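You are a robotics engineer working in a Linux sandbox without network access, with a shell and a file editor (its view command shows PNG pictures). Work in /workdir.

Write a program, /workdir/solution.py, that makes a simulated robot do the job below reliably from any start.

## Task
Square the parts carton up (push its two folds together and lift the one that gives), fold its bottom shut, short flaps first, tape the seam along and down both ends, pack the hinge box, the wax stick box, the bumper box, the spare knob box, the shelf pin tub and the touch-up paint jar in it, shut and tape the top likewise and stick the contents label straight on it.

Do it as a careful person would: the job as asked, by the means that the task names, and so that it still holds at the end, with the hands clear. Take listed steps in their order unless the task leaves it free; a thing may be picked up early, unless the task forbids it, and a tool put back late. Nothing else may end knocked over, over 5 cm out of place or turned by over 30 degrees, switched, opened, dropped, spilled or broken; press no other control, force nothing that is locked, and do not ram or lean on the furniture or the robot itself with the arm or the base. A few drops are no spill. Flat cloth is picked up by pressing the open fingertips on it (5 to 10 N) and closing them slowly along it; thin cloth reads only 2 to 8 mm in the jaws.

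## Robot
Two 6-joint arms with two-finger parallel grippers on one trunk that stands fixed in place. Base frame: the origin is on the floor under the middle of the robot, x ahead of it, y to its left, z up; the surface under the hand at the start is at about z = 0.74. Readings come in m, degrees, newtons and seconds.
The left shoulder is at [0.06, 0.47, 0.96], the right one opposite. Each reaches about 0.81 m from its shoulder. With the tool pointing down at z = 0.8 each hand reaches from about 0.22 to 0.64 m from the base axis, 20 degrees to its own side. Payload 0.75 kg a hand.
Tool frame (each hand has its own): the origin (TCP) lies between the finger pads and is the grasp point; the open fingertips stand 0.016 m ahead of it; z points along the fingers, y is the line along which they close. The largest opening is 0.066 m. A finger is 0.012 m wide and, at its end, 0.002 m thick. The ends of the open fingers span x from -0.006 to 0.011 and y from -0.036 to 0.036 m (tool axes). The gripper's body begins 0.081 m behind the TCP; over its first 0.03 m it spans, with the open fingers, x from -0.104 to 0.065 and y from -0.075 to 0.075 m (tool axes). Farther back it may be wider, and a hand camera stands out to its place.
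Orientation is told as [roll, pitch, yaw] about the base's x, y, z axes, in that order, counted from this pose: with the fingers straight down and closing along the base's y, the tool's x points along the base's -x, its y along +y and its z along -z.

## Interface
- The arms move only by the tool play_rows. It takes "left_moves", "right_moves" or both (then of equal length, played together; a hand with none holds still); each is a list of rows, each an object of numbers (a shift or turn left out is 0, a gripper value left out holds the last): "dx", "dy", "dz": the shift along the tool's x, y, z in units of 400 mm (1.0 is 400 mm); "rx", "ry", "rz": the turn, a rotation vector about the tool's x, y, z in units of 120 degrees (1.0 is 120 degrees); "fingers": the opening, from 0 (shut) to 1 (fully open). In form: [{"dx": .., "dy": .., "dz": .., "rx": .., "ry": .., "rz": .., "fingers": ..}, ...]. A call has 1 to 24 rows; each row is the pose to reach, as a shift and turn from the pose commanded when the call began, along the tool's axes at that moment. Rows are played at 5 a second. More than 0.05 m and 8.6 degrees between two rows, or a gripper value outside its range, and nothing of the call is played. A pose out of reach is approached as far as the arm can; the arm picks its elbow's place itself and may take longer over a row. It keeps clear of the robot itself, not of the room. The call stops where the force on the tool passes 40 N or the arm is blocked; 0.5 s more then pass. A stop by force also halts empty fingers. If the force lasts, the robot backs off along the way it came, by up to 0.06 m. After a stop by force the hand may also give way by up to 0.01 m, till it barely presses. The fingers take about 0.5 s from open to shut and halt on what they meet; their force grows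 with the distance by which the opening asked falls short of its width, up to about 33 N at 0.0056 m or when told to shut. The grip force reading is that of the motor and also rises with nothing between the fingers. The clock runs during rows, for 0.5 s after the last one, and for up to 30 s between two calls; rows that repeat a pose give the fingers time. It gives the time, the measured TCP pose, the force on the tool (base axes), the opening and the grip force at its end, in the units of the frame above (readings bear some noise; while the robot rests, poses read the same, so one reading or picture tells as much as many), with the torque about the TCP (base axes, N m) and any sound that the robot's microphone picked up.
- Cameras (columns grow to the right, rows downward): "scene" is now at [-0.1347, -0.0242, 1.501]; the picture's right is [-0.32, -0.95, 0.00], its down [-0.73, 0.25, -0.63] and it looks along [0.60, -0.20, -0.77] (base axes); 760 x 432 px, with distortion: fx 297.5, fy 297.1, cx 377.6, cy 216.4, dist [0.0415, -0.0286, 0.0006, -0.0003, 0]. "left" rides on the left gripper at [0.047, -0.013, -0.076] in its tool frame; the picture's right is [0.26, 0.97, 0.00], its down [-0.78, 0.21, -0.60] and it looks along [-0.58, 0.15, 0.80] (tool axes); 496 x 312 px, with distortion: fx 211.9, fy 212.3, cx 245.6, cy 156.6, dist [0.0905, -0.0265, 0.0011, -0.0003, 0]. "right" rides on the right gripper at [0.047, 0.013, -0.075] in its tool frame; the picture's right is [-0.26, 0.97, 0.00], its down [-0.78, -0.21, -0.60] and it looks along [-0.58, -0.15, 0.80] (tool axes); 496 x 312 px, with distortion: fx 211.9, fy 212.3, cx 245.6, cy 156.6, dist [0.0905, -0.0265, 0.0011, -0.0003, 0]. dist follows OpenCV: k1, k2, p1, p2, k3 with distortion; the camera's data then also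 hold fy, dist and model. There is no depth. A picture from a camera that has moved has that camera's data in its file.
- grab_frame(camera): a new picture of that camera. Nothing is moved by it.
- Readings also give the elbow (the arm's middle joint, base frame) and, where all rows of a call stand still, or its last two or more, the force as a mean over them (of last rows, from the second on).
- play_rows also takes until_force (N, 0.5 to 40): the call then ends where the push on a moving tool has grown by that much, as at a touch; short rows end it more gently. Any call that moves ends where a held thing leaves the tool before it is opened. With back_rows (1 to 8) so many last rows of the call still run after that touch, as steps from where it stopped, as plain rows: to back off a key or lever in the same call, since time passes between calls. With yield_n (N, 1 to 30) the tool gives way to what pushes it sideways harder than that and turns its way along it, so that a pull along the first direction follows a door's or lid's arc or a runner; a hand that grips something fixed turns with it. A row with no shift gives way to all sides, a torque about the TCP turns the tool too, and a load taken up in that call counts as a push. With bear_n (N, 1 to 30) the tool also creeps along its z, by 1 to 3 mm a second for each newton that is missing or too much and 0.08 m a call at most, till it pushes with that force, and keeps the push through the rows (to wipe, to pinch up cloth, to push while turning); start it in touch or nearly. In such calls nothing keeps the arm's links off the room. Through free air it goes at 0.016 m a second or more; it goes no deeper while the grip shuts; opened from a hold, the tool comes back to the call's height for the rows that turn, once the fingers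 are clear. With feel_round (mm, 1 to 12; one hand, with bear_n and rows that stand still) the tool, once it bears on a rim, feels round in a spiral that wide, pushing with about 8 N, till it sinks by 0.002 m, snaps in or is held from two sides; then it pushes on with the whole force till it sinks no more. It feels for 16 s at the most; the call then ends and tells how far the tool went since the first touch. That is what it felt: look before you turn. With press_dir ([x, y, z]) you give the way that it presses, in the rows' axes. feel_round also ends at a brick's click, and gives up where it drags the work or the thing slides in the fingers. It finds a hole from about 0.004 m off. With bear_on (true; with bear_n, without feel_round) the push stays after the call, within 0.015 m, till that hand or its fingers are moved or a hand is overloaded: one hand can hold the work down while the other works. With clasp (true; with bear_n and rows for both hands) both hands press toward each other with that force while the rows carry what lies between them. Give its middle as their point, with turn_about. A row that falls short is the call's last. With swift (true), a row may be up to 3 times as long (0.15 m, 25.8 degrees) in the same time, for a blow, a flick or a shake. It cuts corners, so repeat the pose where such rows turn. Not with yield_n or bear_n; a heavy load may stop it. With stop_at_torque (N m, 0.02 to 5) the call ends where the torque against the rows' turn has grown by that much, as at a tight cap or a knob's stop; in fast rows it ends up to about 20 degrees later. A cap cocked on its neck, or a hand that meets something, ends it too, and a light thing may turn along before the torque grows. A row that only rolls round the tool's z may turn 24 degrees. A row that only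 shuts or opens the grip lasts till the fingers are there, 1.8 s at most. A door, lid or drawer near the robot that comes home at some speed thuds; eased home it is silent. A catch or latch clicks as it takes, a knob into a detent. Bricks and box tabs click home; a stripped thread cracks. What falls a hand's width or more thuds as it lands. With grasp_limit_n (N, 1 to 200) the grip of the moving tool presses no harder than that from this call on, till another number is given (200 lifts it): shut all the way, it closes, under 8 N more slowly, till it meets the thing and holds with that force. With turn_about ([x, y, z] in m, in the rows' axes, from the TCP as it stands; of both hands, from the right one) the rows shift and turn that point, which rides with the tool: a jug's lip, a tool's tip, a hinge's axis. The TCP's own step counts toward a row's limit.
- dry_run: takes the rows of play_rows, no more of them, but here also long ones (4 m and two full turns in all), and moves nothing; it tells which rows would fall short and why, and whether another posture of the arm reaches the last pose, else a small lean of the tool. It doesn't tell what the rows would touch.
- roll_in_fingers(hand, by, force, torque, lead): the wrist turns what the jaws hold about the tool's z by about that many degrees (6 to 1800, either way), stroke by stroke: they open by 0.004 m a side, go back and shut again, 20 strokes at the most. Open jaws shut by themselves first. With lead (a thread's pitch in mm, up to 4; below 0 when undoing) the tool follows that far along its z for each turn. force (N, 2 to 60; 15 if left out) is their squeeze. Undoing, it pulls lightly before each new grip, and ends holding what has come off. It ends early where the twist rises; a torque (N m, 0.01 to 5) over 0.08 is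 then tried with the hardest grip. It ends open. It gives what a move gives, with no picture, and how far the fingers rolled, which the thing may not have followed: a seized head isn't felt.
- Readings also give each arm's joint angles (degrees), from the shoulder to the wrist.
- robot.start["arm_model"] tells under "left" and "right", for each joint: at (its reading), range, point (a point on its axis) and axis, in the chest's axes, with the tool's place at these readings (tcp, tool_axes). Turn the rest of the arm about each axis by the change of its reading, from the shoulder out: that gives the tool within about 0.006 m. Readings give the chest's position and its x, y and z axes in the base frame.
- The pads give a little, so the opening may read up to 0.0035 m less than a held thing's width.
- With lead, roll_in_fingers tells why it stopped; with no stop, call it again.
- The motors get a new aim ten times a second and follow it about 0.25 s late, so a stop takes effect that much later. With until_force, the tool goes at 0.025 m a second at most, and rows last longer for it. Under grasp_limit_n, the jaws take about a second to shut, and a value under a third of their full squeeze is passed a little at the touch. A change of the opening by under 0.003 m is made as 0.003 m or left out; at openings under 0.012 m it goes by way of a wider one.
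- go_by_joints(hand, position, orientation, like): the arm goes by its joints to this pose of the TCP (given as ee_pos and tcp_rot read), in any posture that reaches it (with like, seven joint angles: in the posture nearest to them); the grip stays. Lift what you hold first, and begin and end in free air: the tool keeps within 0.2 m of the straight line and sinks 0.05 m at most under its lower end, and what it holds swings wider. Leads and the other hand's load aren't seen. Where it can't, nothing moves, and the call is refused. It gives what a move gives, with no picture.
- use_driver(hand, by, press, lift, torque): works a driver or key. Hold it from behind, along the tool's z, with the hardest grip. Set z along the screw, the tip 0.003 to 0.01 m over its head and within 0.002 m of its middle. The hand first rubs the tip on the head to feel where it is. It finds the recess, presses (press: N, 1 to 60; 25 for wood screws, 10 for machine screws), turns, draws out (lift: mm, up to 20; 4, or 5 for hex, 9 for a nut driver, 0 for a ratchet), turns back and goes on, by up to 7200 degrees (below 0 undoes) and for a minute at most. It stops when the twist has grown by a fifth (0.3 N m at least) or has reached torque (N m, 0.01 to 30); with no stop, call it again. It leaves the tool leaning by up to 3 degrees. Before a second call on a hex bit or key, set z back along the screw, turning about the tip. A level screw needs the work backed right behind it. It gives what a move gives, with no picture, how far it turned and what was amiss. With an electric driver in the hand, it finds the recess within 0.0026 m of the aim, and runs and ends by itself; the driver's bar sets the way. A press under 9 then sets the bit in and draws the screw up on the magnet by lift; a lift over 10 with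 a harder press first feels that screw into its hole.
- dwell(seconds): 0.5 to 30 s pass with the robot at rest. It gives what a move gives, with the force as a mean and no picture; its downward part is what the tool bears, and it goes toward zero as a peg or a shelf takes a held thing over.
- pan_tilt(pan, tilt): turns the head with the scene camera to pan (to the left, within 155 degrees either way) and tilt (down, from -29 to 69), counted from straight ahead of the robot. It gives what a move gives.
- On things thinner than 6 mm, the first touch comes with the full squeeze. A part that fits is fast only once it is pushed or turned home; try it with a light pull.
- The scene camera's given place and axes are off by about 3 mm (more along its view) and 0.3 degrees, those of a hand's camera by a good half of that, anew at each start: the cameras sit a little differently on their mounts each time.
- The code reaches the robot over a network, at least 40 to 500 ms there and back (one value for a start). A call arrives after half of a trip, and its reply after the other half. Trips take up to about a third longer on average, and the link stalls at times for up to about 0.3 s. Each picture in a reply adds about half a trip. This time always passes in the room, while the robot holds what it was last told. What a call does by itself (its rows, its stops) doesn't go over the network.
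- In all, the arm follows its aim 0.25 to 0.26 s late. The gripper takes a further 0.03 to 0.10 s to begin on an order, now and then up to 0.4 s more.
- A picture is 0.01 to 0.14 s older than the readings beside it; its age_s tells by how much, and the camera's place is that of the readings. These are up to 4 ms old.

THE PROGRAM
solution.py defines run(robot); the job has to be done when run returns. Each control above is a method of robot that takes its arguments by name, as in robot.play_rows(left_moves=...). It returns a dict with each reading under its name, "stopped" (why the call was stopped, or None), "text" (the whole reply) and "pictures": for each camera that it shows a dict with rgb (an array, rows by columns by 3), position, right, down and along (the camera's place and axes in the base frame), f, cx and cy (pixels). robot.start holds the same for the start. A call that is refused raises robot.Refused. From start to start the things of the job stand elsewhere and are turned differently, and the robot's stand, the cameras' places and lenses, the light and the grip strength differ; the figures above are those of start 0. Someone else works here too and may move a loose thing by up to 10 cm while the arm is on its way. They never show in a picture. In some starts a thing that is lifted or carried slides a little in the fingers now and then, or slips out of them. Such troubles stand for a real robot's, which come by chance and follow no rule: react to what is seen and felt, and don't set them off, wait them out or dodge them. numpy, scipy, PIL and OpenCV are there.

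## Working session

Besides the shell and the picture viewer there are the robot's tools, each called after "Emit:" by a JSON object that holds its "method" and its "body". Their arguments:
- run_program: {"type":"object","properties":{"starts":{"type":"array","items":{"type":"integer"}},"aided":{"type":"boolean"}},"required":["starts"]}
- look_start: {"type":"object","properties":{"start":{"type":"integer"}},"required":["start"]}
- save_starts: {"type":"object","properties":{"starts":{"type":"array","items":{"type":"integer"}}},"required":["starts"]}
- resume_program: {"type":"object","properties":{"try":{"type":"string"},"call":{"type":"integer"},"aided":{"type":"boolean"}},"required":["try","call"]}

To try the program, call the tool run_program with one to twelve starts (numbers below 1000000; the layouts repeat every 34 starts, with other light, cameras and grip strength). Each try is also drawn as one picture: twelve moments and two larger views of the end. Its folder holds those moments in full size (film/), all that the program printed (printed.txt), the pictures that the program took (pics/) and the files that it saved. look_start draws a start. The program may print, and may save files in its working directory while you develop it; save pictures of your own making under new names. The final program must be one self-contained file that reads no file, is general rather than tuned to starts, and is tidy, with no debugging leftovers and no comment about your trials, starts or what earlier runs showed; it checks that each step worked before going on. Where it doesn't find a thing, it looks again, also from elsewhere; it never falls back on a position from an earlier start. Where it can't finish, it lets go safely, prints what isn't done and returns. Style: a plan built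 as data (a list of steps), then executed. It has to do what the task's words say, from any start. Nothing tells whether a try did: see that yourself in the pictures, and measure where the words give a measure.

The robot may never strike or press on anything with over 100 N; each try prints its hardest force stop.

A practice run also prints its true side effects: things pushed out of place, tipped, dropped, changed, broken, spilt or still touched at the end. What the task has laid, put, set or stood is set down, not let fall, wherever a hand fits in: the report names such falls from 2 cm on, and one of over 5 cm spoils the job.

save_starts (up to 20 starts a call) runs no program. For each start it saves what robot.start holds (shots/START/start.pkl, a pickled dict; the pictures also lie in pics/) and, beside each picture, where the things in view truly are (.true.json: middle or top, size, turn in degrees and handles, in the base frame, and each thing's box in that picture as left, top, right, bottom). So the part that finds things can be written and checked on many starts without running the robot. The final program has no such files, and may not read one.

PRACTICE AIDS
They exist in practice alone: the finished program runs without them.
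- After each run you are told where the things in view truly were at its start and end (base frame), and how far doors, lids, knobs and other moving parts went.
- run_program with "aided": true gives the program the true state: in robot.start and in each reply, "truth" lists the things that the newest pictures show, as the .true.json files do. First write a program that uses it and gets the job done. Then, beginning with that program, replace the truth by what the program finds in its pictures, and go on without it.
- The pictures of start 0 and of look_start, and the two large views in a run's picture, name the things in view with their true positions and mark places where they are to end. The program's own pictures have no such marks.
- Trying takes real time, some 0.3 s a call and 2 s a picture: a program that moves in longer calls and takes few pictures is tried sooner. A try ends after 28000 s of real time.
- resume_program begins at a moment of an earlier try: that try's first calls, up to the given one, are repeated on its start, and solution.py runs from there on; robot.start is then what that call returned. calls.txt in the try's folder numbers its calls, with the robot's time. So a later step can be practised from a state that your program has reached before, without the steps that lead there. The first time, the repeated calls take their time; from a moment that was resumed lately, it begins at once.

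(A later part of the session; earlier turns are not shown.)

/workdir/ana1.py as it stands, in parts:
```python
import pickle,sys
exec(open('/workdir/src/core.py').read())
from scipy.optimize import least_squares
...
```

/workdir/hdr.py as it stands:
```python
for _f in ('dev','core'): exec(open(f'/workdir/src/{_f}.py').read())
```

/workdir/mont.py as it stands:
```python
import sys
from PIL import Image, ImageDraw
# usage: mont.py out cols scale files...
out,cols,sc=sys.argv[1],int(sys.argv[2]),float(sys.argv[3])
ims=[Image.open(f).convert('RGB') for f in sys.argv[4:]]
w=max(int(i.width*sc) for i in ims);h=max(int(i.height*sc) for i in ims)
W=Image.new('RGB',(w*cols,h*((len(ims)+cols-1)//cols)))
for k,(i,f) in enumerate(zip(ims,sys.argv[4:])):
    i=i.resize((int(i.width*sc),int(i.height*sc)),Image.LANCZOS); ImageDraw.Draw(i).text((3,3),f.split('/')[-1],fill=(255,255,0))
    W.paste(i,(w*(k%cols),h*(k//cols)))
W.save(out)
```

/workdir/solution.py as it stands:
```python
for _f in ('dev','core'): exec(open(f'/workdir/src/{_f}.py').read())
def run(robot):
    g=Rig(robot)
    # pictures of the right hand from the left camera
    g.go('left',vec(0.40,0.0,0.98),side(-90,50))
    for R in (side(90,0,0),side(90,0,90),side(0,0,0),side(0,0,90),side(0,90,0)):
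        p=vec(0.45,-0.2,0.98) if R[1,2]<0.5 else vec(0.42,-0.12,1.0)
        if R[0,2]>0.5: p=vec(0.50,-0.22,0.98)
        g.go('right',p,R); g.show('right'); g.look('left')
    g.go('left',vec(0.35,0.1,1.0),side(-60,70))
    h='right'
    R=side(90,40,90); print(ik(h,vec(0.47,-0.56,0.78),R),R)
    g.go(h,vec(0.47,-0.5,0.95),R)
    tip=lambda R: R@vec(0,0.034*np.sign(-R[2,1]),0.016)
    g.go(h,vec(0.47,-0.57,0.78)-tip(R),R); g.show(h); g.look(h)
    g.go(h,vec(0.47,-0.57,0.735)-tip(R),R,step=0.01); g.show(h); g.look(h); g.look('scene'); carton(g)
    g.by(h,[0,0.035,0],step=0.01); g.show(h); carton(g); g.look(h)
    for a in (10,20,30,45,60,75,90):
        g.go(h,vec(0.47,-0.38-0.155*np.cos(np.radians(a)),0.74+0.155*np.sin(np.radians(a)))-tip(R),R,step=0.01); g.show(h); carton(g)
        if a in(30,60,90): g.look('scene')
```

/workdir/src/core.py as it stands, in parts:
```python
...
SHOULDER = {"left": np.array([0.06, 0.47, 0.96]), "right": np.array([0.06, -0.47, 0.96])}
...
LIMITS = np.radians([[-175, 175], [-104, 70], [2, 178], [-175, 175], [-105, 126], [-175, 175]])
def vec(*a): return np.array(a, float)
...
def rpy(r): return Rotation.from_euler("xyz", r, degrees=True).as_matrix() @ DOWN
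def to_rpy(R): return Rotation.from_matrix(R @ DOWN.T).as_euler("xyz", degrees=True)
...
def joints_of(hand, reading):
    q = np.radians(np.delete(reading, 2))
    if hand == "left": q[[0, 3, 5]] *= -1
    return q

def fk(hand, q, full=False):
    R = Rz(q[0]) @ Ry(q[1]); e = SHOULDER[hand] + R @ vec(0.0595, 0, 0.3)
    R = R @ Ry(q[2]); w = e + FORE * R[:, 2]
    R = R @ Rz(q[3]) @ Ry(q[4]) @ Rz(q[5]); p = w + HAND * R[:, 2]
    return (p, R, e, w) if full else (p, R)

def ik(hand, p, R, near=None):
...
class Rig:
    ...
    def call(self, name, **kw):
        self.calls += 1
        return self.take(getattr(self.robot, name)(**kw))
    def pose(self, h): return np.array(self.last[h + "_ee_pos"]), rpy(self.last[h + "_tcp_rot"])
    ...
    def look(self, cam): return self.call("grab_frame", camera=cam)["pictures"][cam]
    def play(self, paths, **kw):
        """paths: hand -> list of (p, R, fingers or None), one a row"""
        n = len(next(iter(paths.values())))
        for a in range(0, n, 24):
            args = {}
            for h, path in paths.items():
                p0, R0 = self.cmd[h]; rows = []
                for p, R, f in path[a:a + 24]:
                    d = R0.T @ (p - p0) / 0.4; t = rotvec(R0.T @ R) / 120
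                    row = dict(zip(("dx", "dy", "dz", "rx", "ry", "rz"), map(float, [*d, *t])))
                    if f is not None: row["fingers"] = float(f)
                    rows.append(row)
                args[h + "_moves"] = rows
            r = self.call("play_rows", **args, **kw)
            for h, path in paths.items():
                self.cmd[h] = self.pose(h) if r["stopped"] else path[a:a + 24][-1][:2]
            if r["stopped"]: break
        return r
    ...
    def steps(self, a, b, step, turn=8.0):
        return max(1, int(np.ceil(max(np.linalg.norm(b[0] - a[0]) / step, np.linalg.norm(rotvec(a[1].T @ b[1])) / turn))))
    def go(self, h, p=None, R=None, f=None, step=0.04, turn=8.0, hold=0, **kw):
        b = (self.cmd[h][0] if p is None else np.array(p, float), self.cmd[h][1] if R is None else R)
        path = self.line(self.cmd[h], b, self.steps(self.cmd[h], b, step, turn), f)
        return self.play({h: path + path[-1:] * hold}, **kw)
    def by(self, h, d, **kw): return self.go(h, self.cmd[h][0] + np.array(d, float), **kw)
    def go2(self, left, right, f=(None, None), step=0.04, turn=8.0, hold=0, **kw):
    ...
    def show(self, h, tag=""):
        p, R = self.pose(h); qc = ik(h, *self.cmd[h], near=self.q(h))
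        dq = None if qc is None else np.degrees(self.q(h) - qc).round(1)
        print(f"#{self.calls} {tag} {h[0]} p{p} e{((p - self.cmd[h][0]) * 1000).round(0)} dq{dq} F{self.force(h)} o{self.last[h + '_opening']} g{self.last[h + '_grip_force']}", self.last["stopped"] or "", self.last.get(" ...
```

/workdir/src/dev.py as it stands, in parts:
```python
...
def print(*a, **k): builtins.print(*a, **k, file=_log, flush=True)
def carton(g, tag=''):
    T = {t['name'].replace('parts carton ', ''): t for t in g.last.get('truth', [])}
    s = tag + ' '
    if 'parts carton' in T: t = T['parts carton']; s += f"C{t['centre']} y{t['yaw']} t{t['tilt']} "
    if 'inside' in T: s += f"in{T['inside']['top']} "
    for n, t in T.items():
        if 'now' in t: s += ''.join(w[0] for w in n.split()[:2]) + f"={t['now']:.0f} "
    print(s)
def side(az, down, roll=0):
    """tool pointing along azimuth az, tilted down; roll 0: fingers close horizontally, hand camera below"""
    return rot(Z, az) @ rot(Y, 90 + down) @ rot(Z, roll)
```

```bash
cd /workdir; R=runs/004_start0; cat $R/log.txt; ls $R/pics/*.png | tr '\n' ' '; python3 mont.py /tmp/a.png 3 1.3 $(ls $R/pics/*_left.png | tail -n +2) $(ls $R/pics/*_right.png | tail -n +2) 
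```

```text
#2  r p[ 0.4184 -0.1225  1.0002] e[-2. -3.  0.] dq[-0.2 -1.   1.  -0.4 -0.8  0.3] F[-10.2  -4.6   3.1] o0.0659 g0.1  
#4  r p[ 0.4197 -0.121   1.0014] e[-0. -1.  1.] dq[-0.1 -0.4  0.3 -0.1 -0.2 -0.3] F[-5.  -0.9  2.5] o0.0659 g0.1  
#6  r p[ 0.4694 -0.1782  0.9787] e[-31.  42.  -1.] dq[ -11.4  -14.3    4.6  122.5   88.  -111. ] F[ 9.1  6.1 -2.4] o0.0659 g0.0  
#8  r p[ 0.4679 -0.1779  0.9786] e[-32.  42.  -1.] dq[ -11.3  -14.5    4.8  121.9   88.  -110.6] F[ 7.4  7.  -5.6] o0.0659 g0.1  
#10  r p[ 0.4241 -0.1941  1.0182] e[-26.   6.  38.] dq[-10.9  11.  -16.4  34.7  27.8 -33.7] F[-17.6  -7.3  -5.2] o0.0659 g0.0  
[-0.535   0.8324  1.5117  0.7324  1.4004 -0.8961] [[-1.     -0.      0.    ]
 [ 0.      0.6428  0.766 ]
 [-0.      0.766  -0.6428]]
#14  r p[ 0.497  -0.3674  0.8257] e[ 27. 193.   9.] dq[ 25.9  27.1 -38.9  12.9  38.3  24.1] F[ 8.1 -1.5  1.7] o0.0659 g0.1  
#16  r p[ 0.4849 -0.365   0.8108] e[ 15. 195.  39.] dq[ 25.7  18.7 -29.7  10.4  36.9  19.5] F[24.2 -7.  16.7] o0.0659 g0.0  
 C[0.469, -0.258, 0.746] y-91.0 t2 in[0.425, -0.261, 0.833] bw=178 bt=0 bb=0 ft=0 lw=2 fb=0 lt=0 
#19  r p[ 0.4646 -0.3391  0.8122] e[ -5. 186.  41.] dq[ 24.6  17.3 -26.4   8.2  37.2  19.4] F[18.5 -6.   6.4] o0.0659 g0.0  
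 C[0.447, -0.233, 0.746] y-90.0 t2 in[0.402, -0.236, 0.833] bw=178 bt=0 ft=0 bb=0 lw=2 lt=0 fb=-0 
#21  r p[ 0.4701 -0.3365  0.8262] e[  0. 187.  23.] dq[ 24.9  21.9 -30.3   9.8  37.6  20.8] F[-11.5   1.4   1. ] o0.0659 g0.1  
 C[0.445, -0.232, 0.742] y-90.0 t0 in[0.401, -0.232, 0.828] bw=178 bt=0 ft=0 bb=0 lw=2 lt=0 fb=-0 
#22  r p[ 0.4803 -0.337   0.8432] e[ 10. 179.  14.] dq[ 24.1  25.8 -35.   11.5  38.6  22.6] F[-7.5  0.6 -2.8] o0.0659 g0.1  
 C[0.445, -0.232, 0.742] y-90.0 t0 in[0.401, -0.232, 0.828] bw=178 bt=0 ft=0 lw=2 bb=0 lt=0 fb=-0 
#23  r p[ 0.4888 -0.3355  0.864 ] e[ 19. 169.  10.] dq[ 23.   28.8 -39.   13.3  39.5  24.2] F[-4.6 -0.1 -5.3] o0.0659 g0.1  
 C[0.445, -0.232, 0.742] y-90.0 t0 in[0.401, -0.232, 0.828] bw=178 bt=0 ft=0 lt=0 lw=2 bb=0 fb=-0 
#25  r p[ 0.4984 -0.3239  0.902 ] e[ 28. 156.  16.] dq[ 21.2  31.5 -44.1  15.8  40.8  26.6] F[-4.7  0.8 -5.7] o0.0659 g0.1  
 C[0.445, -0.232, 0.742] y-90.0 t0 in[0.401, -0.232, 0.828] bt=0 bw=178 ft=0 lt=0 lw=2 bb=0 fb=-0 
#26  r p[ 0.4987 -0.3053  0.9357] e[ 29. 143.  25.] dq[ 19.2  32.4 -46.1  17.3  41.4  27.1] F[-2.8 -0.4 -5.4] o0.0659 g0.0  
 C[0.445, -0.232, 0.742] y-90.0 t0 in[0.401, -0.232, 0.828] ft=0 bt=0 bw=178 lt=0 lw=2 fb=-0 bb=0 
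#28  r p[ 0.4939 -0.278   0.9683] e[ 24. 133.  42.] dq[ 17.1  31.6 -47.   17.8  42.3  26.9] F[21.8  0.7 -3.5] o0.0659 g0.0  
 C[0.445, -0.232, 0.742] y-90.0 t0 in[0.401, -0.232, 0.828] ft=0 lt=0 lw=2 bt=0 bw=178 fb=-0 lb=0 
#29  r p[ 0.4821 -0.2467  0.9915] e[ 12. 124.  60.] dq[ 15.   29.3 -45.4  17.5  43.   26.2] F[21.3  2.7 -3. ] o0.0659 g0.1  
 C[0.445, -0.232, 0.742] y-90.0 t0 in[0.401, -0.232, 0.828] lw=2 lt=0 ft=0 lb=0 fb=-0 bw=178 
runs/004_start0/pics/000_left.png runs/004_start0/pics/000_right.png runs/004_start0/pics/000_scene.png runs/004_start0/pics/004_left.png runs/004_start0/pics/006_left.png runs/004_start0/pics/009_left.png runs/004_start0/pics/011_left.png runs/004_start0/pics/014_left.png runs/004_start0/pics/018_right.png runs/004_start0/pics/021_right.png runs/004_start0/pics/022_scene.png runs/004_start0/pics/024_right.png runs/004_start0/pics/029_scene.png runs/004_start0/pics/032_scene.png runs/004_start0/pics/035_scene.png 
```

View /tmp/a.png

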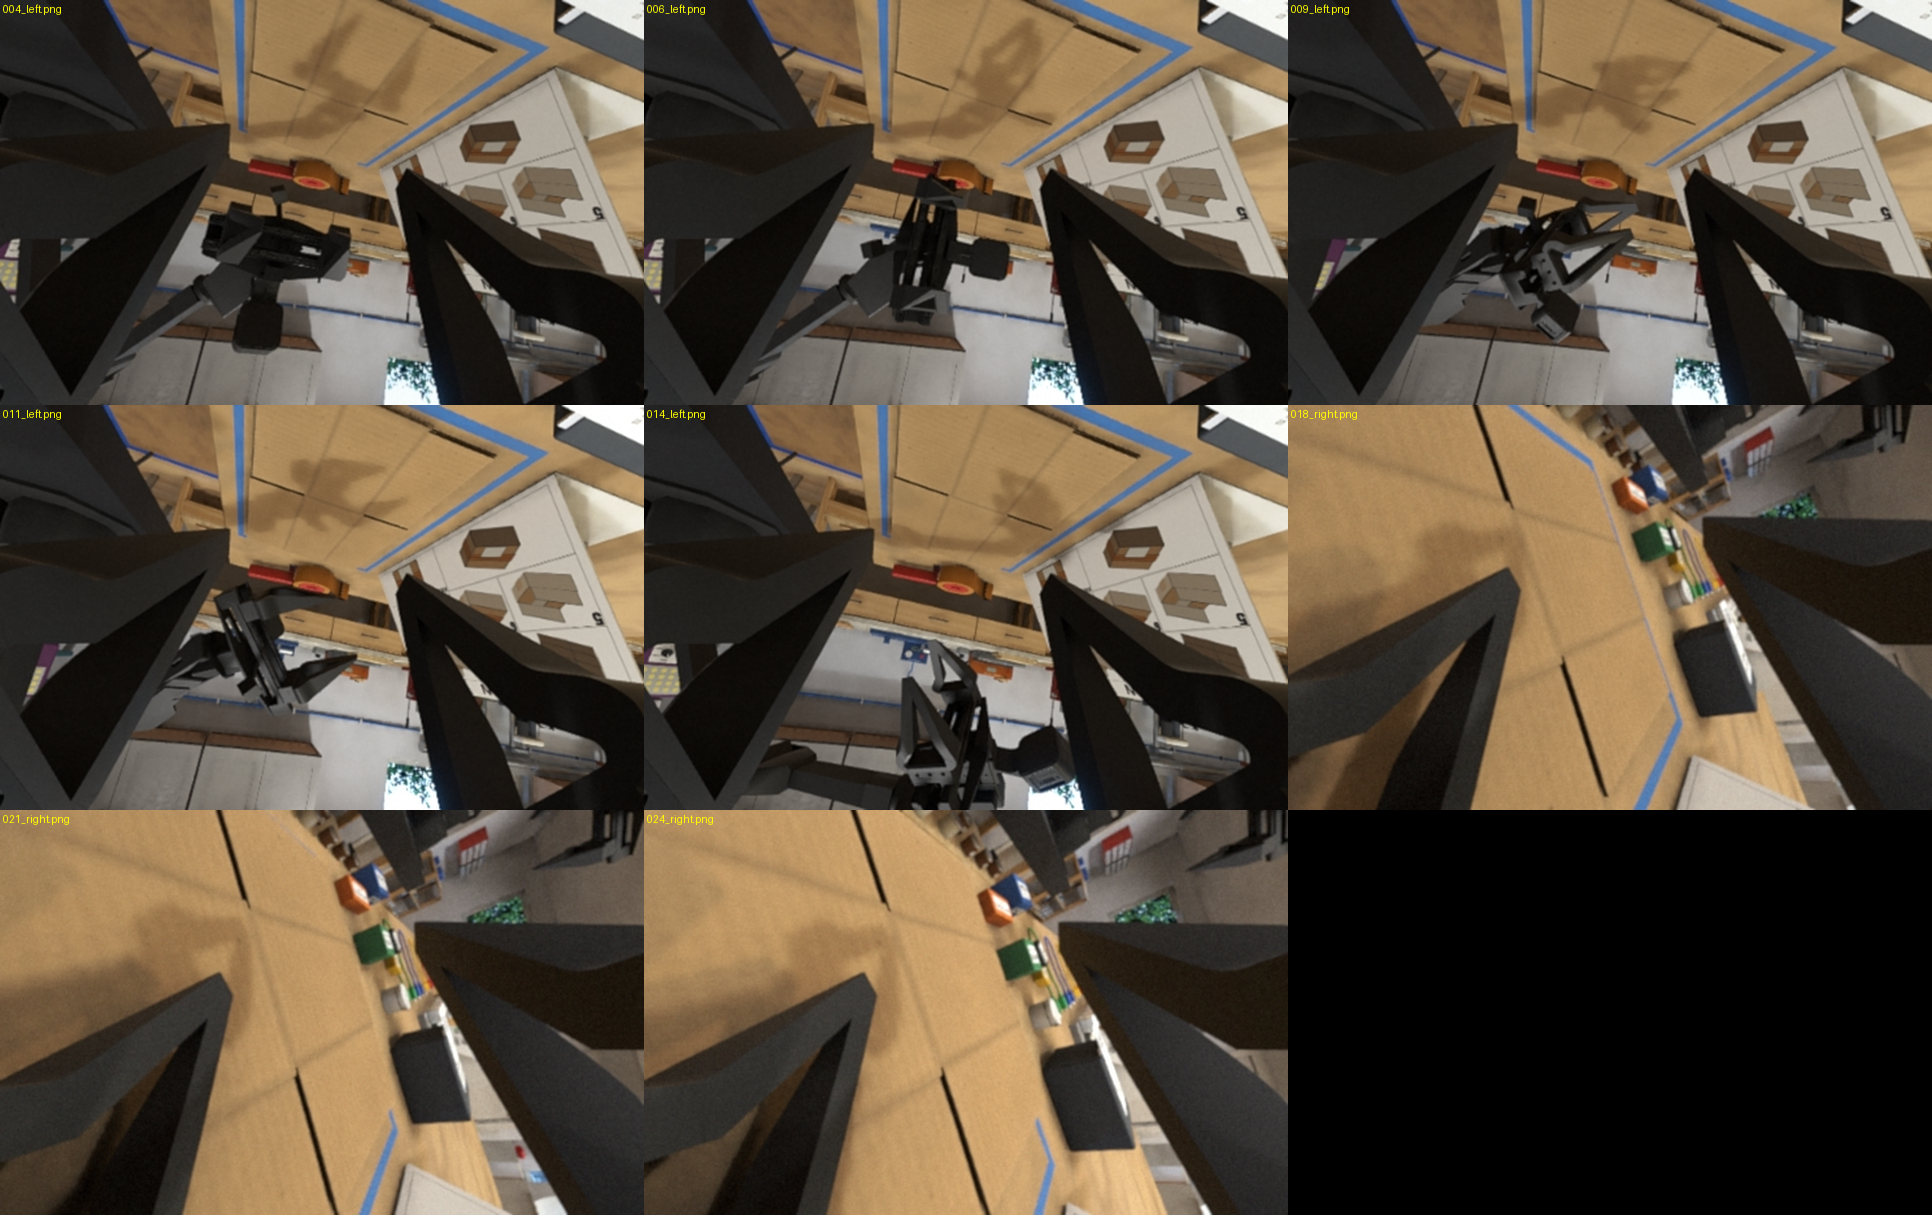

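```bash
cd /workdir; python3 - <<'E'
s=open('src/core.py').read()
s=s.replace('''            for h, path in paths.items():
                self.cmd[h] = self.pose(h) if r["stopped"] else path[a:a + 24][-1][:2]
            if r["stopped"]: break
''','''            odd = [l for l in r["text"].split("\\n") if not l.startswith(("time_s", "left_", "right_", "chest", "head", "left joints", "right joints", "truth"))]
            if odd: print("   >>", self.calls, odd)
            short = "short" in r["text"]
            for h, path in paths.items():
                self.cmd[h] = self.pose(h) if r["stopped"] or short else path[a:a + 24][-1][:2]
            if r["stopped"] or short: break
''')
s=s.replace('''    def by(self''','''    def solve(self, h, p, R):
        near = self.q(h); best = None
        for flip in (0, 1):
            q = ik(h, p, R)
            if q is None: raise ValueError(f"out of reach {h} {p}")
            if flip: q = vec(*q[:3], q[3] - np.pi * np.sign(q[3]), -q[4], q[5] - np.pi * np.sign(q[5]))
            if np.all(q > LIMITS[:, 0] + 0.03) and np.all(q < LIMITS[:, 1] - 0.03):
                cost = np.abs(q - near).max() + 3 * flip
                if best is None or cost < best[0]: best = cost, q
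        if best is None: raise ValueError(f"joint limit {h} {p} {np.degrees(ik(h, p, R))}")
        return best[1]
    def jpath(self, h, q1, f=None, n=None):
        q0 = ik(h, *self.cmd[h], near=self.q(h))
        if q0 is None: q0 = self.q(h)
        for n in range(n or 1, 200):
            P = [fk(h, q0 + (q1 - q0) * k / n) for k in range(n + 1)]
            if all(self.steps(a, b, 0.045, 8.0) == 1 for a, b in zip(P, P[1:])) and np.degrees(np.abs(q1 - q0).max()) / n < 12: break
        return [(p, R, f) for p, R in P[1:]]
    def fly(self, h, p, R, f=None, **kw):
        return self.play({h: self.jpath(h, self.solve(h, np.array(p, float), R), f)}, **kw)
    def by(self''')
open('src/core.py','w').write(s)
E
cat hdr.py - > solution.py <<'E'
def run(robot):
    g=Rig(robot)
    h='right'
    R=side(90,40,90)
    tip=lambda R: R@vec(0,0.034*np.sign(-R[2,1]),0.016)
    g.fly(h,vec(0.47,-0.57,0.88)-tip(R),R)
    g.go(h,vec(0.47,-0.57,0.78)-tip(R),R); g.show(h); g.look(h)
    g.go(h,vec(0.47,-0.57,0.735)-tip(R),R,step=0.01); g.show(h); g.look(h); g.look('scene'); carton(g)
    g.by(h,[0,0.035,0],step=0.01); g.show(h); carton(g); g.look(h)
    for a in (10,20,30,45,60,75,90):
        g.go(h,vec(0.47,-0.38-0.155*np.cos(np.radians(a)),0.74+0.155*np.sin(np.radians(a)))-tip(R),R,step=0.01); g.show(h); carton(g)
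        if a in(20,45,90): g.look('scene'); g.look(h)
E
```

```text
(no output)
```

Emit:
{"method": "run_program", "body": {"starts": [0], "aided": true}}

```text
start 0: the program ran to its end; ended at 18 s after 21 calls; force stops 1, the hardest at 40 N; side effects: none; picture: runs/005_start0/film.png
truly, at the start (base frame, m): hinge box middle [0.308, 0.049, 0.76], turned 97.0 degrees; parts carton inside top [0.425, -0.26, 0.828], turned -90.0 degrees; wax stick box middle [0.345, -0.045, 0.751], turned -89.0 degrees; bumper box middle [0.424, 0.112, 0.75], turned 159.0 degrees; spare knob box middle [0.42, -0.045, 0.76], turned -89.0 degrees; shelf pin tub middle [0.502, 0.003, 0.757], turned 146.0 degrees; touch-up paint jar middle [0.414, 0.019, 0.761], turned -159.0 degrees; contents label middle [0.59, 0.005, 0.815], turned -90.0 degrees; parts carton front bottom flap middle [0.376, -0.26, 0.742], turned to 0.0 degrees (shut 90.0, open 0.0); parts carton left bottom flap middle [0.38, -0.225, 0.749], turned to 0.0 degrees (shut 90.0, open 0.0); parts carton back bottom flap middle [0.376, -0.43, 0.752], turned to 0.0 degrees (shut 90.0, open 0.0); parts carton left wall middle [0.47, -0.225, 0.749], turned to 2.0 degrees (shut 90.0, open 0.0); parts carton back wall middle [0.47, -0.43, 0.752], turned to 178.0 degrees (shut 90.0, open 0.0); parts carton left top flap middle [0.56, -0.225, 0.749], turned to 0.0 degrees (shut 90.0, open 0.0); parts carton front top flap middle [0.564, -0.26, 0.742], turned to 0.0 degrees (shut 90.0, open 0.0); parts carton back top flap middle [0.564, -0.43, 0.752], turned to 0.0 degrees (shut 90.0, open 0.0)
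truly, at the end (base frame, m): hinge box middle [0.308, 0.049, 0.76], turned 97.0 degrees; parts carton inside top [0.425, -0.26, 0.828], turned -90.0 degrees; wax stick box middle [0.345, -0.045, 0.751], turned -89.0 degrees; bumper box middle [0.424, 0.112, 0.75], turned 159.0 degrees; spare knob box middle [0.42, -0.045, 0.76], turned -89.0 degrees; shelf pin tub middle [0.502, 0.003, 0.757], turned 146.0 degrees; touch-up paint jar middle [0.414, 0.019, 0.761], turned -159.0 degrees; contents label middle [0.59, 0.005, 0.815], turned -90.0 degrees; parts carton back wall middle [0.47, -0.43, 0.752], turned to 178.0 degrees (shut 90.0, open 0.0); parts carton back top flap middle [0.564, -0.43, 0.752], turned to 0.0 degrees (shut 90.0, open 0.0); parts carton back bottom flap middle [0.376, -0.43, 0.752], turned to 0.0 degrees (shut 90.0, open 0.0); parts carton left wall middle [0.47, -0.225, 0.749], turned to 2.0 degrees (shut 90.0, open 0.0); parts carton front top flap middle [0.564, -0.26, 0.742], turned to 0.0 degrees (shut 90.0, open 0.0); parts carton front bottom flap middle [0.376, -0.26, 0.742], turned to 0.0 degrees (shut 90.0, open 0.0); parts carton left top flap middle [0.56, -0.225, 0.749], turned to 0.0 degrees (shut 90.0, open 0.0); parts carton left bottom flap middle [0.38, -0.225, 0.749], turned to 0.0 degrees (shut 90.0, open 0.0)
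truly, parts that move: parts carton front bottom flap turns from 90 (shut) to 0 (open) degrees: 0 at the start, 0 to 0 on the way, 0 at the end; parts carton left bottom flap turns from 90 (shut) to 0 (open) degrees: 0 at the start, 0 to 0 on the way, 0 at the end; parts carton back bottom flap turns from 90 (shut) to 0 (open) degrees: 0 at the start, 0 to 0 on the way, 0 at the end; parts carton left wall turns from 90 (shut) to 0 (open) degrees: 2 at the start, 2 to 2 on the way, 2 at the end; parts carton back wall turns from 90 (shut) to 0 (open) degrees: 178 at the start, 178 to 178 on the way, 178 at the end; parts carton left top flap turns from 90 (shut) to 0 (open) degrees: 0 at the start, 0 to 0 on the way, 0 at the end; parts carton front top flap turns from 90 (shut) to 0 (open) degrees: 0 at the start, 0 to 0 on the way, 0 at the end; parts carton back top flap turns from 90 (shut) to 0 (open) degrees: 0 at the start, 0 to 0 on the way, 0 at the end
```

```bash
cd /workdir; cat > lr.sh <<'E'
#!/bin/bash
# print last run dir
ls -d /workdir/runs/*/ | sort | tail -${1:-1} | head -1
E
chmod +x lr.sh; R=$(./lr.sh); cat $R/log.txt; python3 mont.py /tmp/a.png 3 1 $(ls $R/pics/*_right.png | tail -n +2) 
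```

```text
#2  r p[ 0.4719 -0.5598  0.8217] e[2. 1. 5.] dq[ 0.1 -0.2 -0.5  0.2  0.9  0.3] F[1.9 0.2 2.4] o0.0659 g0.0  
   >> 4 ['stops so far: 1, the hardest at 40 N', 'stopped in row 5 (right hand): the force on the tool passed its limit at 40 N (the readings are from after the stop); the commanded pose is now the measured one']
#4  r p[ 0.483  -0.5609  0.8083] e[0. 0. 0.] dq[-0.  -0.   0.1  0.   0.  -0.1] F[ 2.5 -1.3  3.8] o0.0651 g0.0 stopped in row 5 (right hand): the force on the tool passed its limit at 40 N (the readings are from after the stop); the commanded pose is now the measured one 
 in[0.425, -0.26, 0.828] rw=2 rt=-0 bw=178 bt=0 bb=0 ft=0 fb=0 
   >> 7 ['stops so far: 1, the hardest at 40 N']
#7  r p[ 0.4811 -0.5276  0.801 ] e[-2. -2. -7.] dq[-0.2  1.1 -0.5 -0.6  0.1  0.4] F[10.9 -8.2 -3.4] o0.0618 g0.2  
 in[0.425, -0.26, 0.828] rw=2 bw=178 rt=-0 bt=0 bb=0 ft=0 fb=0 
   >> 9 ['stops so far: 1, the hardest at 40 N']
#9  r p[ 0.4673 -0.5225  0.795 ] e[-3.  1. -8.] dq[-0.   1.1 -0.1 -0.3 -0.   0.1] F[10.4 -6.5 -7.6] o0.0618 g0.1  
 in[0.425, -0.26, 0.828] rw=2 bw=178 rt=-0 bb=0 bt=0 fb=0 ft=0 
   >> 10 ['stops so far: 1, the hardest at 40 N']
#10  r p[ 0.4673 -0.5169  0.8182] e[ -3.  -1. -11.] dq[-0.2  1.5 -0.1 -0.4 -0.4 -0.1] F[12.  -5.6 -6.6] o0.0618 g0.0  
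 in[0.425, -0.26, 0.828] rw=2 bw=178 rt=-0 bb=0 bt=0 fb=0 ft=0 
   >> 13 ['stops so far: 1, the hardest at 40 N']
#13  r p[ 0.4681 -0.5078  0.8434] e[ -2.  -3. -10.] dq[-0.3  1.5 -0.4 -0.6 -0.1 -0. ] F[10.7 -5.7 -6.1] o0.0618 g0.1  
 in[0.425, -0.26, 0.828] rw=2 bw=178 rb=-0 rt=-0 bb=0 bt=0 fb=0 
   >> 14 ['stops so far: 1, the hardest at 40 N']
#14  r p[ 0.4694 -0.4837  0.8746] e[ -1.  -4. -11.] dq[-0.3  1.6 -0.5 -0.7 -0.2  0. ] F[12.  -4.3 -5.5] o0.0618 g0.1  
 in[0.425, -0.26, 0.828] rw=2 bw=178 rt=-0 rb=-0 bt=0 bb=0 ft=0 
   >> 17 ['stops so far: 1, the hardest at 40 N']
#17  r p[ 0.4692 -0.4506  0.9026] e[-1. -3. -8.] dq[-0.2  1.3 -0.5 -0.7  0.3  0.3] F[11.8 -5.1 -3.8] o0.0618 g0.1  
 in[0.425, -0.26, 0.828] bw=178 bt=0 bb=0 ft=0 fb=0 lw=2 lt=0 
   >> 18 ['stops so far: 1, the hardest at 40 N']
#18  r p[ 0.4675 -0.4121  0.9178] e[-2. -2. -8.] dq[-0.1  1.   0.1 -0.7  0.1  0.2] F[13.5 -3.4 -3.3] o0.0618 g0.1  
 in[0.425, -0.26, 0.828] bw=178 bb=0 bt=0 fb=0 ft=0 lw=2 lb=0 lt=0 
   >> 19 ['stops so far: 1, the hardest at 40 N']
#19  r p[ 0.4691 -0.3731  0.9226] e[-1. -3. -9.] dq[-0.2  1.2 -0.3 -0.9  0.2  0.4] F[13.1 -2.8 -2.1] o0.0618 g0.1  
 in[0.425, -0.26, 0.828] bw=178 bt=0 bb=0 lw=2 ft=0 fb=0 lt=0 lb=0 
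```

View /tmp/a.png

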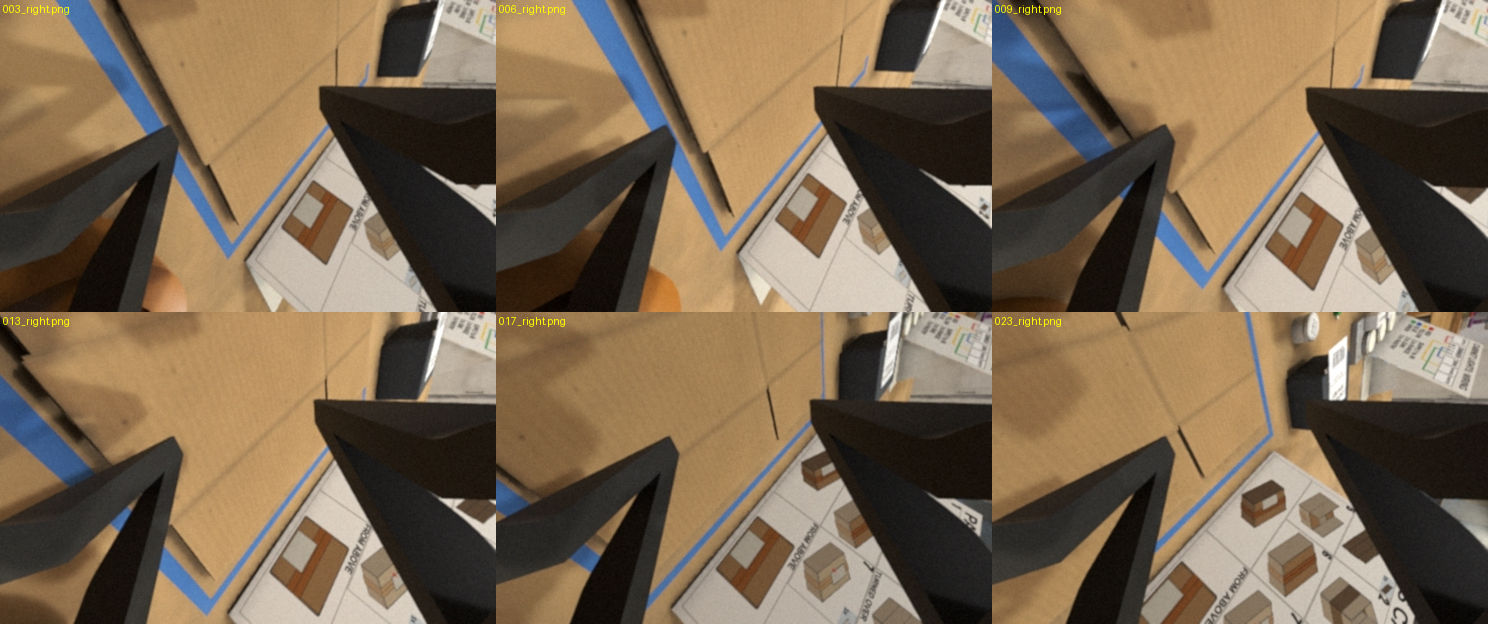

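```bash
cd /workdir; sed -i 's/"truth"))\]/"truth", "stops so far"))]/' src/core.py
cat hdr.py - > solution.py <<'E'
def run(robot):
    g=Rig(robot)
    h='right'
    R=side(90,65,90); RL=side(-70,55,0)
    tip=lambda R: R@vec(0,0.034*np.sign(-R[2,1]),0.016)
    g.fly(h,vec(0.47,-0.57,0.88)-tip(R),R)
    g.fly('left',vec(0.47,-0.115,0.88),RL,f=0)
    g.go('left',vec(0.47,-0.11,0.75),RL,step=0.02); g.show('left'); g.look('left')
    g.go(h,vec(0.47,-0.57,0.78)-tip(R),R); g.show(h)
    g.go(h,vec(0.47,-0.57,0.735)-tip(R),R,step=0.01); g.show(h); g.look(h); g.look('scene'); carton(g)
    g.by(h,[0,0.035,0],step=0.01); g.show(h); carton(g)
    g.by(h,[0,0.02,0],step=0.01); g.show(h); g.show('left'); carton(g); g.look(h); g.look('left')
    for a in (5,10,20,30,45,60,75,90,100):
        g.go(h,vec(0.47,-0.36-0.14*np.cos(np.radians(a)),0.74+0.14*np.sin(np.radians(a)))-tip(R),R,step=0.01); g.show(h); carton(g)
        if a in(20,45,90): g.look('scene'); g.look(h)
    g.by(h,[0,-0.05,0.02],step=0.01); carton(g)
    g.by(h,[0,-0.05,0.02],step=0.01); carton(g)
    g.call('dwell',seconds=5); carton(g); g.look('scene')
E
```

```text
(no output)
```

Emit:
{"method": "run_program", "body": {"starts": [0], "aided": true}}

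```text
start 0: the program crashed; ended at 2 s after 1 calls; force stops 0; side effects: none; picture: runs/006_start0/film.png
truly, at the start (base frame, m): hinge box middle [0.308, 0.049, 0.76], turned 97.0 degrees; parts carton inside top [0.425, -0.26, 0.828], turned -90.0 degrees; wax stick box middle [0.345, -0.045, 0.751], turned -89.0 degrees; bumper box middle [0.424, 0.112, 0.75], turned 159.0 degrees; spare knob box middle [0.42, -0.045, 0.76], turned -89.0 degrees; shelf pin tub middle [0.502, 0.003, 0.757], turned 146.0 degrees; touch-up paint jar middle [0.414, 0.019, 0.761], turned -159.0 degrees; contents label middle [0.59, 0.005, 0.815], turned -90.0 degrees; parts carton front bottom flap middle [0.376, -0.26, 0.742], turned to 0.0 degrees (shut 90.0, open 0.0); parts carton left bottom flap middle [0.38, -0.225, 0.749], turned to 0.0 degrees (shut 90.0, open 0.0); parts carton back bottom flap middle [0.376, -0.43, 0.752], turned to 0.0 degrees (shut 90.0, open 0.0); parts carton left wall middle [0.47, -0.225, 0.749], turned to 2.0 degrees (shut 90.0, open 0.0); parts carton back wall middle [0.47, -0.43, 0.752], turned to 178.0 degrees (shut 90.0, open 0.0); parts carton left top flap middle [0.56, -0.225, 0.749], turned to 0.0 degrees (shut 90.0, open 0.0); parts carton front top flap middle [0.564, -0.26, 0.742], turned to 0.0 degrees (shut 90.0, open 0.0); parts carton back top flap middle [0.564, -0.43, 0.752], turned to 0.0 degrees (shut 90.0, open 0.0)
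truly, at the end (base frame, m): hinge box middle [0.308, 0.049, 0.76], turned 97.0 degrees; parts carton inside top [0.425, -0.26, 0.828], turned -90.0 degrees; wax stick box middle [0.345, -0.045, 0.751], turned -89.0 degrees; bumper box middle [0.424, 0.112, 0.75], turned 159.0 degrees; spare knob box middle [0.42, -0.045, 0.76], turned -89.0 degrees; shelf pin tub middle [0.502, 0.003, 0.757], turned 146.0 degrees; touch-up paint jar middle [0.414, 0.019, 0.761], turned -159.0 degrees; contents label middle [0.59, 0.005, 0.815], turned -90.0 degrees; parts carton right wall middle [0.47, -0.465, 0.745], turned to 2.0 degrees (shut 90.0, open 0.0); red tape gun middle [0.494, -0.681, 0.769], turned 10.0 degrees; parts carton back wall middle [0.47, -0.43, 0.752], turned to 178.0 degrees (shut 90.0, open 0.0); parts carton right top flap middle [0.56, -0.465, 0.745], turned to -0.0 degrees (shut 90.0, open 0.0); parts carton back top flap middle [0.564, -0.43, 0.752], turned to 0.0 degrees (shut 90.0, open 0.0); parts carton back bottom flap middle [0.376, -0.43, 0.752], turned to 0.0 degrees (shut 90.0, open 0.0); parts carton front top flap middle [0.564, -0.26, 0.742], turned to 0.0 degrees (shut 90.0, open 0.0); parts carton front bottom flap middle [0.376, -0.26, 0.742], turned to 0.0 degrees (shut 90.0, open 0.0)
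truly, parts that move: parts carton front bottom flap turns from 90 (shut) to 0 (open) degrees: 0 at the start, 0 to 0 on the way, 0 at the end; parts carton left bottom flap turns from 90 (shut) to 0 (open) degrees: 0 at the start, 0 to 0 on the way, 0 at the end; parts carton back bottom flap turns from 90 (shut) to 0 (open) degrees: 0 at the start, 0 to 0 on the way, 0 at the end; parts carton left wall turns from 90 (shut) to 0 (open) degrees: 2 at the start, 2 to 2 on the way, 2 at the end; parts carton back wall turns from 90 (shut) to 0 (open) degrees: 178 at the start, 178 to 178 on the way, 178 at the end; parts carton left top flap turns from 90 (shut) to 0 (open) degrees: 0 at the start, 0 to 0 on the way, 0 at the end; parts carton front top flap turns from 90 (shut) to 0 (open) degrees: 0 at the start, 0 to 0 on the way, 0 at the end; parts carton back top flap turns from 90 (shut) to 0 (open) degrees: 0 at the start, 0 to 0 on the way, 0 at the end
Traceback (most recent call last):
  File "solution.py", line 8, in run
    g.fly('left',vec(0.47,-0.115,0.88),RL,f=0)
    ~~~~~^^^^^^^^^^^^^^^^^^^^^^^^^^^^^^^^^^^^^
  File "<string>", line 116, in fly
  File "<string>", line 101, in solve
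ValueError: out of reach left [ 0.47  -0.115  0.88 ]
```

```bash
cd /workdir; R=$(./lr.sh); cat $R/log.txt; python3 mont.py /tmp/a.png 3 0.8 $(ls $R/pics/*.png | tail -n +4) 
```

```text
Traceback (most recent call last):
  File "/workdir/mont.py", line 6, in <module>
    w=max(int(i.width*sc) for i in ims);h=max(int(i.height*sc) for i in ims)
ValueError: max() iterable argument is empty
```

View /tmp/a.png

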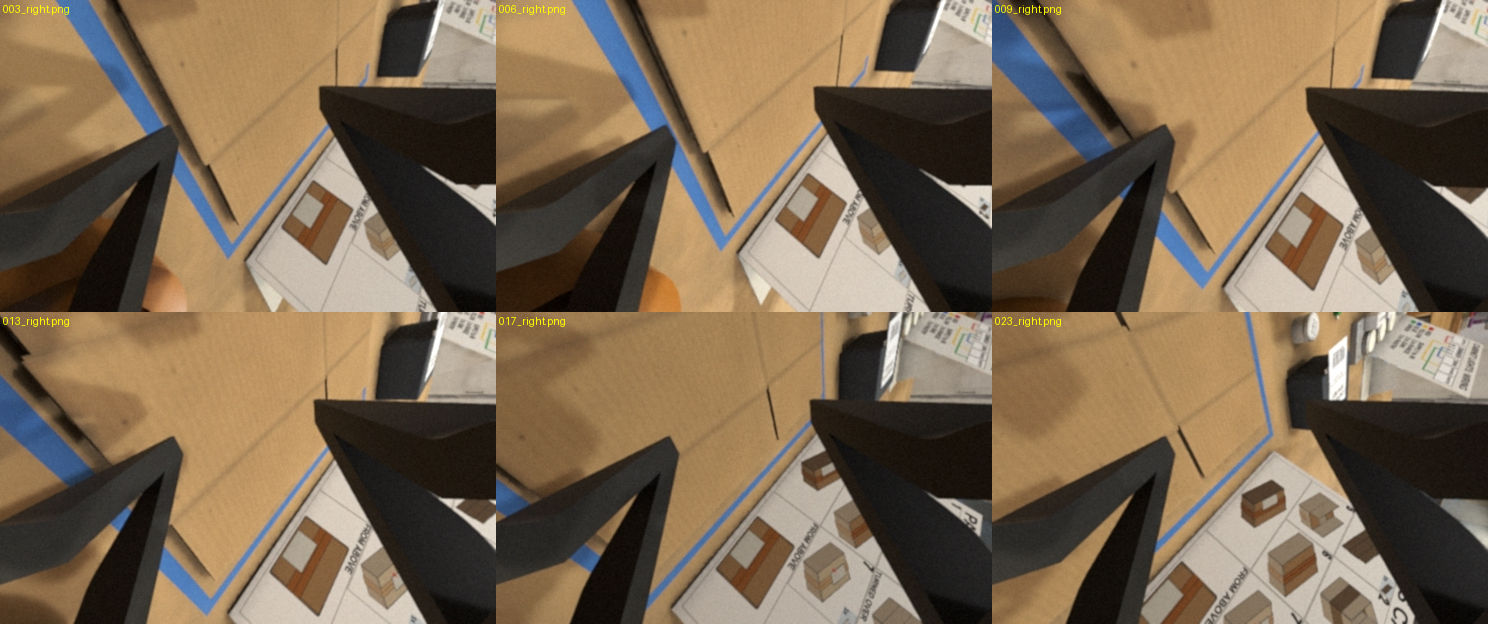

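```bash
cd /workdir; cat > mock.py <<'E'
"""kinematic dry check of solution.py: python3 mock.py [start]"""
import sys,pickle,json,os,runpy,copy
exec(open('/workdir/src/core.py').read())
class Mock:
    class Refused(Exception): pass
    def __init__(s,n):
        s.start=pickle.load(open(f'/workdir/shots/{n}/start.pkl','rb'))
        s.start['truth']=[t for c in('scene','left','right') for t in json.load(open(f'/workdir/shots/{n}/pics/000_{c}.true.json'))['things']]
        s.r=dict(s.start); s.P={h:(np.array(s.r[h+'_ee_pos']),rpy(s.r[h+'_tcp_rot'])) for h in SHOULDER}; s.Q={h:joints_of(h,s.r[h+'_joint angles']) for h in SHOULDER}; s.n=0
    def play_rows(s,**k):
        s.n+=1
        for h in SHOULDER:
            p0,R0=s.P[h]
            for row in k.get(h+'_moves',[]):
                p=p0+R0@vec(*[row.get(a,0) for a in('dx','dy','dz')])*.4;R=R0@Rotation.from_rotvec(vec(*[row.get(a,0) for a in('rx','ry','rz')])*120,degrees=True).as_matrix()
                q=ik(h,p,R,s.Q[h])
                if q is None or (q<LIMITS[:,0]).any() or (q>LIMITS[:,1]).any() or np.abs(q-s.Q[h]).max()>0.6: print('MOCK: bad row call',s.n,h,p,None if q is None else np.degrees(q).round()); continue
                s.P[h]=p,R;s.Q[h]=q
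            q=np.degrees(s.Q[h]); 
            if h=='left': q[[0,3,5]]*=-1
            s.r[h+'_ee_pos']=s.P[h][0];s.r[h+'_tcp_rot']=to_rpy(s.P[h][1]);s.r[h+'_joint angles']=np.insert(q,2,0)
        s.r['text']='time_s'; return dict(s.r)
    def __getattr__(s,n):
        def f(**k): s.n+=1; return dict(s.r)
        return f
os.makedirs('/tmp/mock',exist_ok=True);os.chdir('/tmp/mock')
runpy.run_path('/workdir/solution.py')['run'](Mock(int(sys.argv[1]) if len(sys.argv)>1 else 0));print('mock ok')
E
sed -i 's/RL=side(-70,55,0)/RL=side(-62,48,0)/; s/vec(0.47,-0.115,0.88),RL/vec(0.46,-0.10,0.86),RL/' solution.py; python3 mock.py
```

```text
mock ok
```

Emit:
{"method": "run_program", "body": {"starts": [0], "aided": true}}

```text
start 0: the program ran to its end; ended at 34 s after 31 calls; force stops 0; side effects: spares knob is still touched; picture: runs/007_start0/film.png
truly, at the start (base frame, m): hinge box middle [0.308, 0.049, 0.76], turned 97.0 degrees; parts carton inside top [0.425, -0.26, 0.828], turned -90.0 degrees; wax stick box middle [0.345, -0.045, 0.751], turned -89.0 degrees; bumper box middle [0.424, 0.112, 0.75], turned 159.0 degrees; spare knob box middle [0.42, -0.045, 0.76], turned -89.0 degrees; shelf pin tub middle [0.502, 0.003, 0.757], turned 146.0 degrees; touch-up paint jar middle [0.414, 0.019, 0.761], turned -159.0 degrees; contents label middle [0.59, 0.005, 0.815], turned -90.0 degrees; parts carton front bottom flap middle [0.376, -0.26, 0.742], turned to 0.0 degrees (shut 90.0, open 0.0); parts carton left bottom flap middle [0.38, -0.225, 0.749], turned to 0.0 degrees (shut 90.0, open 0.0); parts carton back bottom flap middle [0.376, -0.43, 0.752], turned to 0.0 degrees (shut 90.0, open 0.0); parts carton left wall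 middle [0.47, -0.225, 0.749], turned to 2.0 degrees (shut 90.0, open 0.0); parts carton back wall middle [0.47, -0.43, 0.752], turned to 178.0 degrees (shut 90.0, open 0.0); parts carton left top flap middle [0.56, -0.225, 0.749], turned to 0.0 degrees (shut 90.0, open 0.0); parts carton front top flap middle [0.564, -0.26, 0.742], turned to 0.0 degrees (shut 90.0, open 0.0); parts carton back top flap middle [0.564, -0.43, 0.752], turned to 0.0 degrees (shut 90.0, open 0.0)
truly, at the end (base frame, m): hinge box middle [0.308, 0.049, 0.76], turned 97.0 degrees; parts carton inside top [0.427, -0.208, 0.828], turned -92.0 degrees; wax stick box middle [0.345, -0.045, 0.751], turned -89.0 degrees; bumper box middle [0.424, 0.112, 0.75], turned 159.0 degrees; spare knob box middle [0.423, -0.05, 0.76], turned -89.0 degrees; shelf pin tub middle [0.502, 0.003, 0.757], turned 146.0 degrees; touch-up paint jar middle [0.414, 0.019, 0.761], turned -159.0 degrees; contents label middle [0.59, 0.005, 0.815], turned -90.0 degrees; parts carton left wall middle [0.472, -0.174, 0.749], turned to 2.0 degrees (shut 90.0, open 0.0); parts carton left bottom flap middle [0.383, -0.171, 0.749], turned to 0.0 degrees (shut 90.0, open 0.0); parts carton left top flap middle [0.562, -0.177, 0.749], turned to 0.0 degrees (shut 90.0, open 0.0); parts carton front bottom flap middle [0.377, -0.206, 0.742], turned to 0.0 degrees (shut 90.0, open 0.0); parts carton front top flap middle [0.565, -0.213, 0.742], turned to 0.0 degrees (shut 90.0, open 0.0); parts carton back wall middle [0.465, -0.379, 0.752], turned to 178.0 degrees (shut 90.0, open 0.0); label feeder middle [0.616, 0.005, 0.777], turned -90.0 degrees; parts carton back top flap middle [0.559, -0.382, 0.752], turned to 0.0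 degrees (shut 90.0, open 0.0)
truly, parts that move: parts carton front bottom flap turns from 90 (shut) to 0 (open) degrees: 0 at the start, 0 to 0 on the way, 0 at the end; parts carton left bottom flap turns from 90 (shut) to 0 (open) degrees: 0 at the start, 0 to 0 on the way, 0 at the end; parts carton back bottom flap turns from 90 (shut) to 0 (open) degrees: 0 at the start, 0 to 0 on the way, 0 at the end; parts carton left wall turns from 90 (shut) to 0 (open) degrees: 2 at the start, 2 to 2 on the way, 2 at the end; parts carton back wall turns from 90 (shut) to 0 (open) degrees: 178 at the start, 178 to 178 on the way, 178 at the end; parts carton left top flap turns from 90 (shut) to 0 (open) degrees: 0 at the start, 0 to 0 on the way, 0 at the end; parts carton front top flap turns from 90 (shut) to 0 (open) degrees: 0 at the start, 0 to 0 on the way, 0 at the end; parts carton back top flap turns from 90 (shut) to 0 (open) degrees: 0 at the start, 0 to 0 on the way, 0 at the end
```

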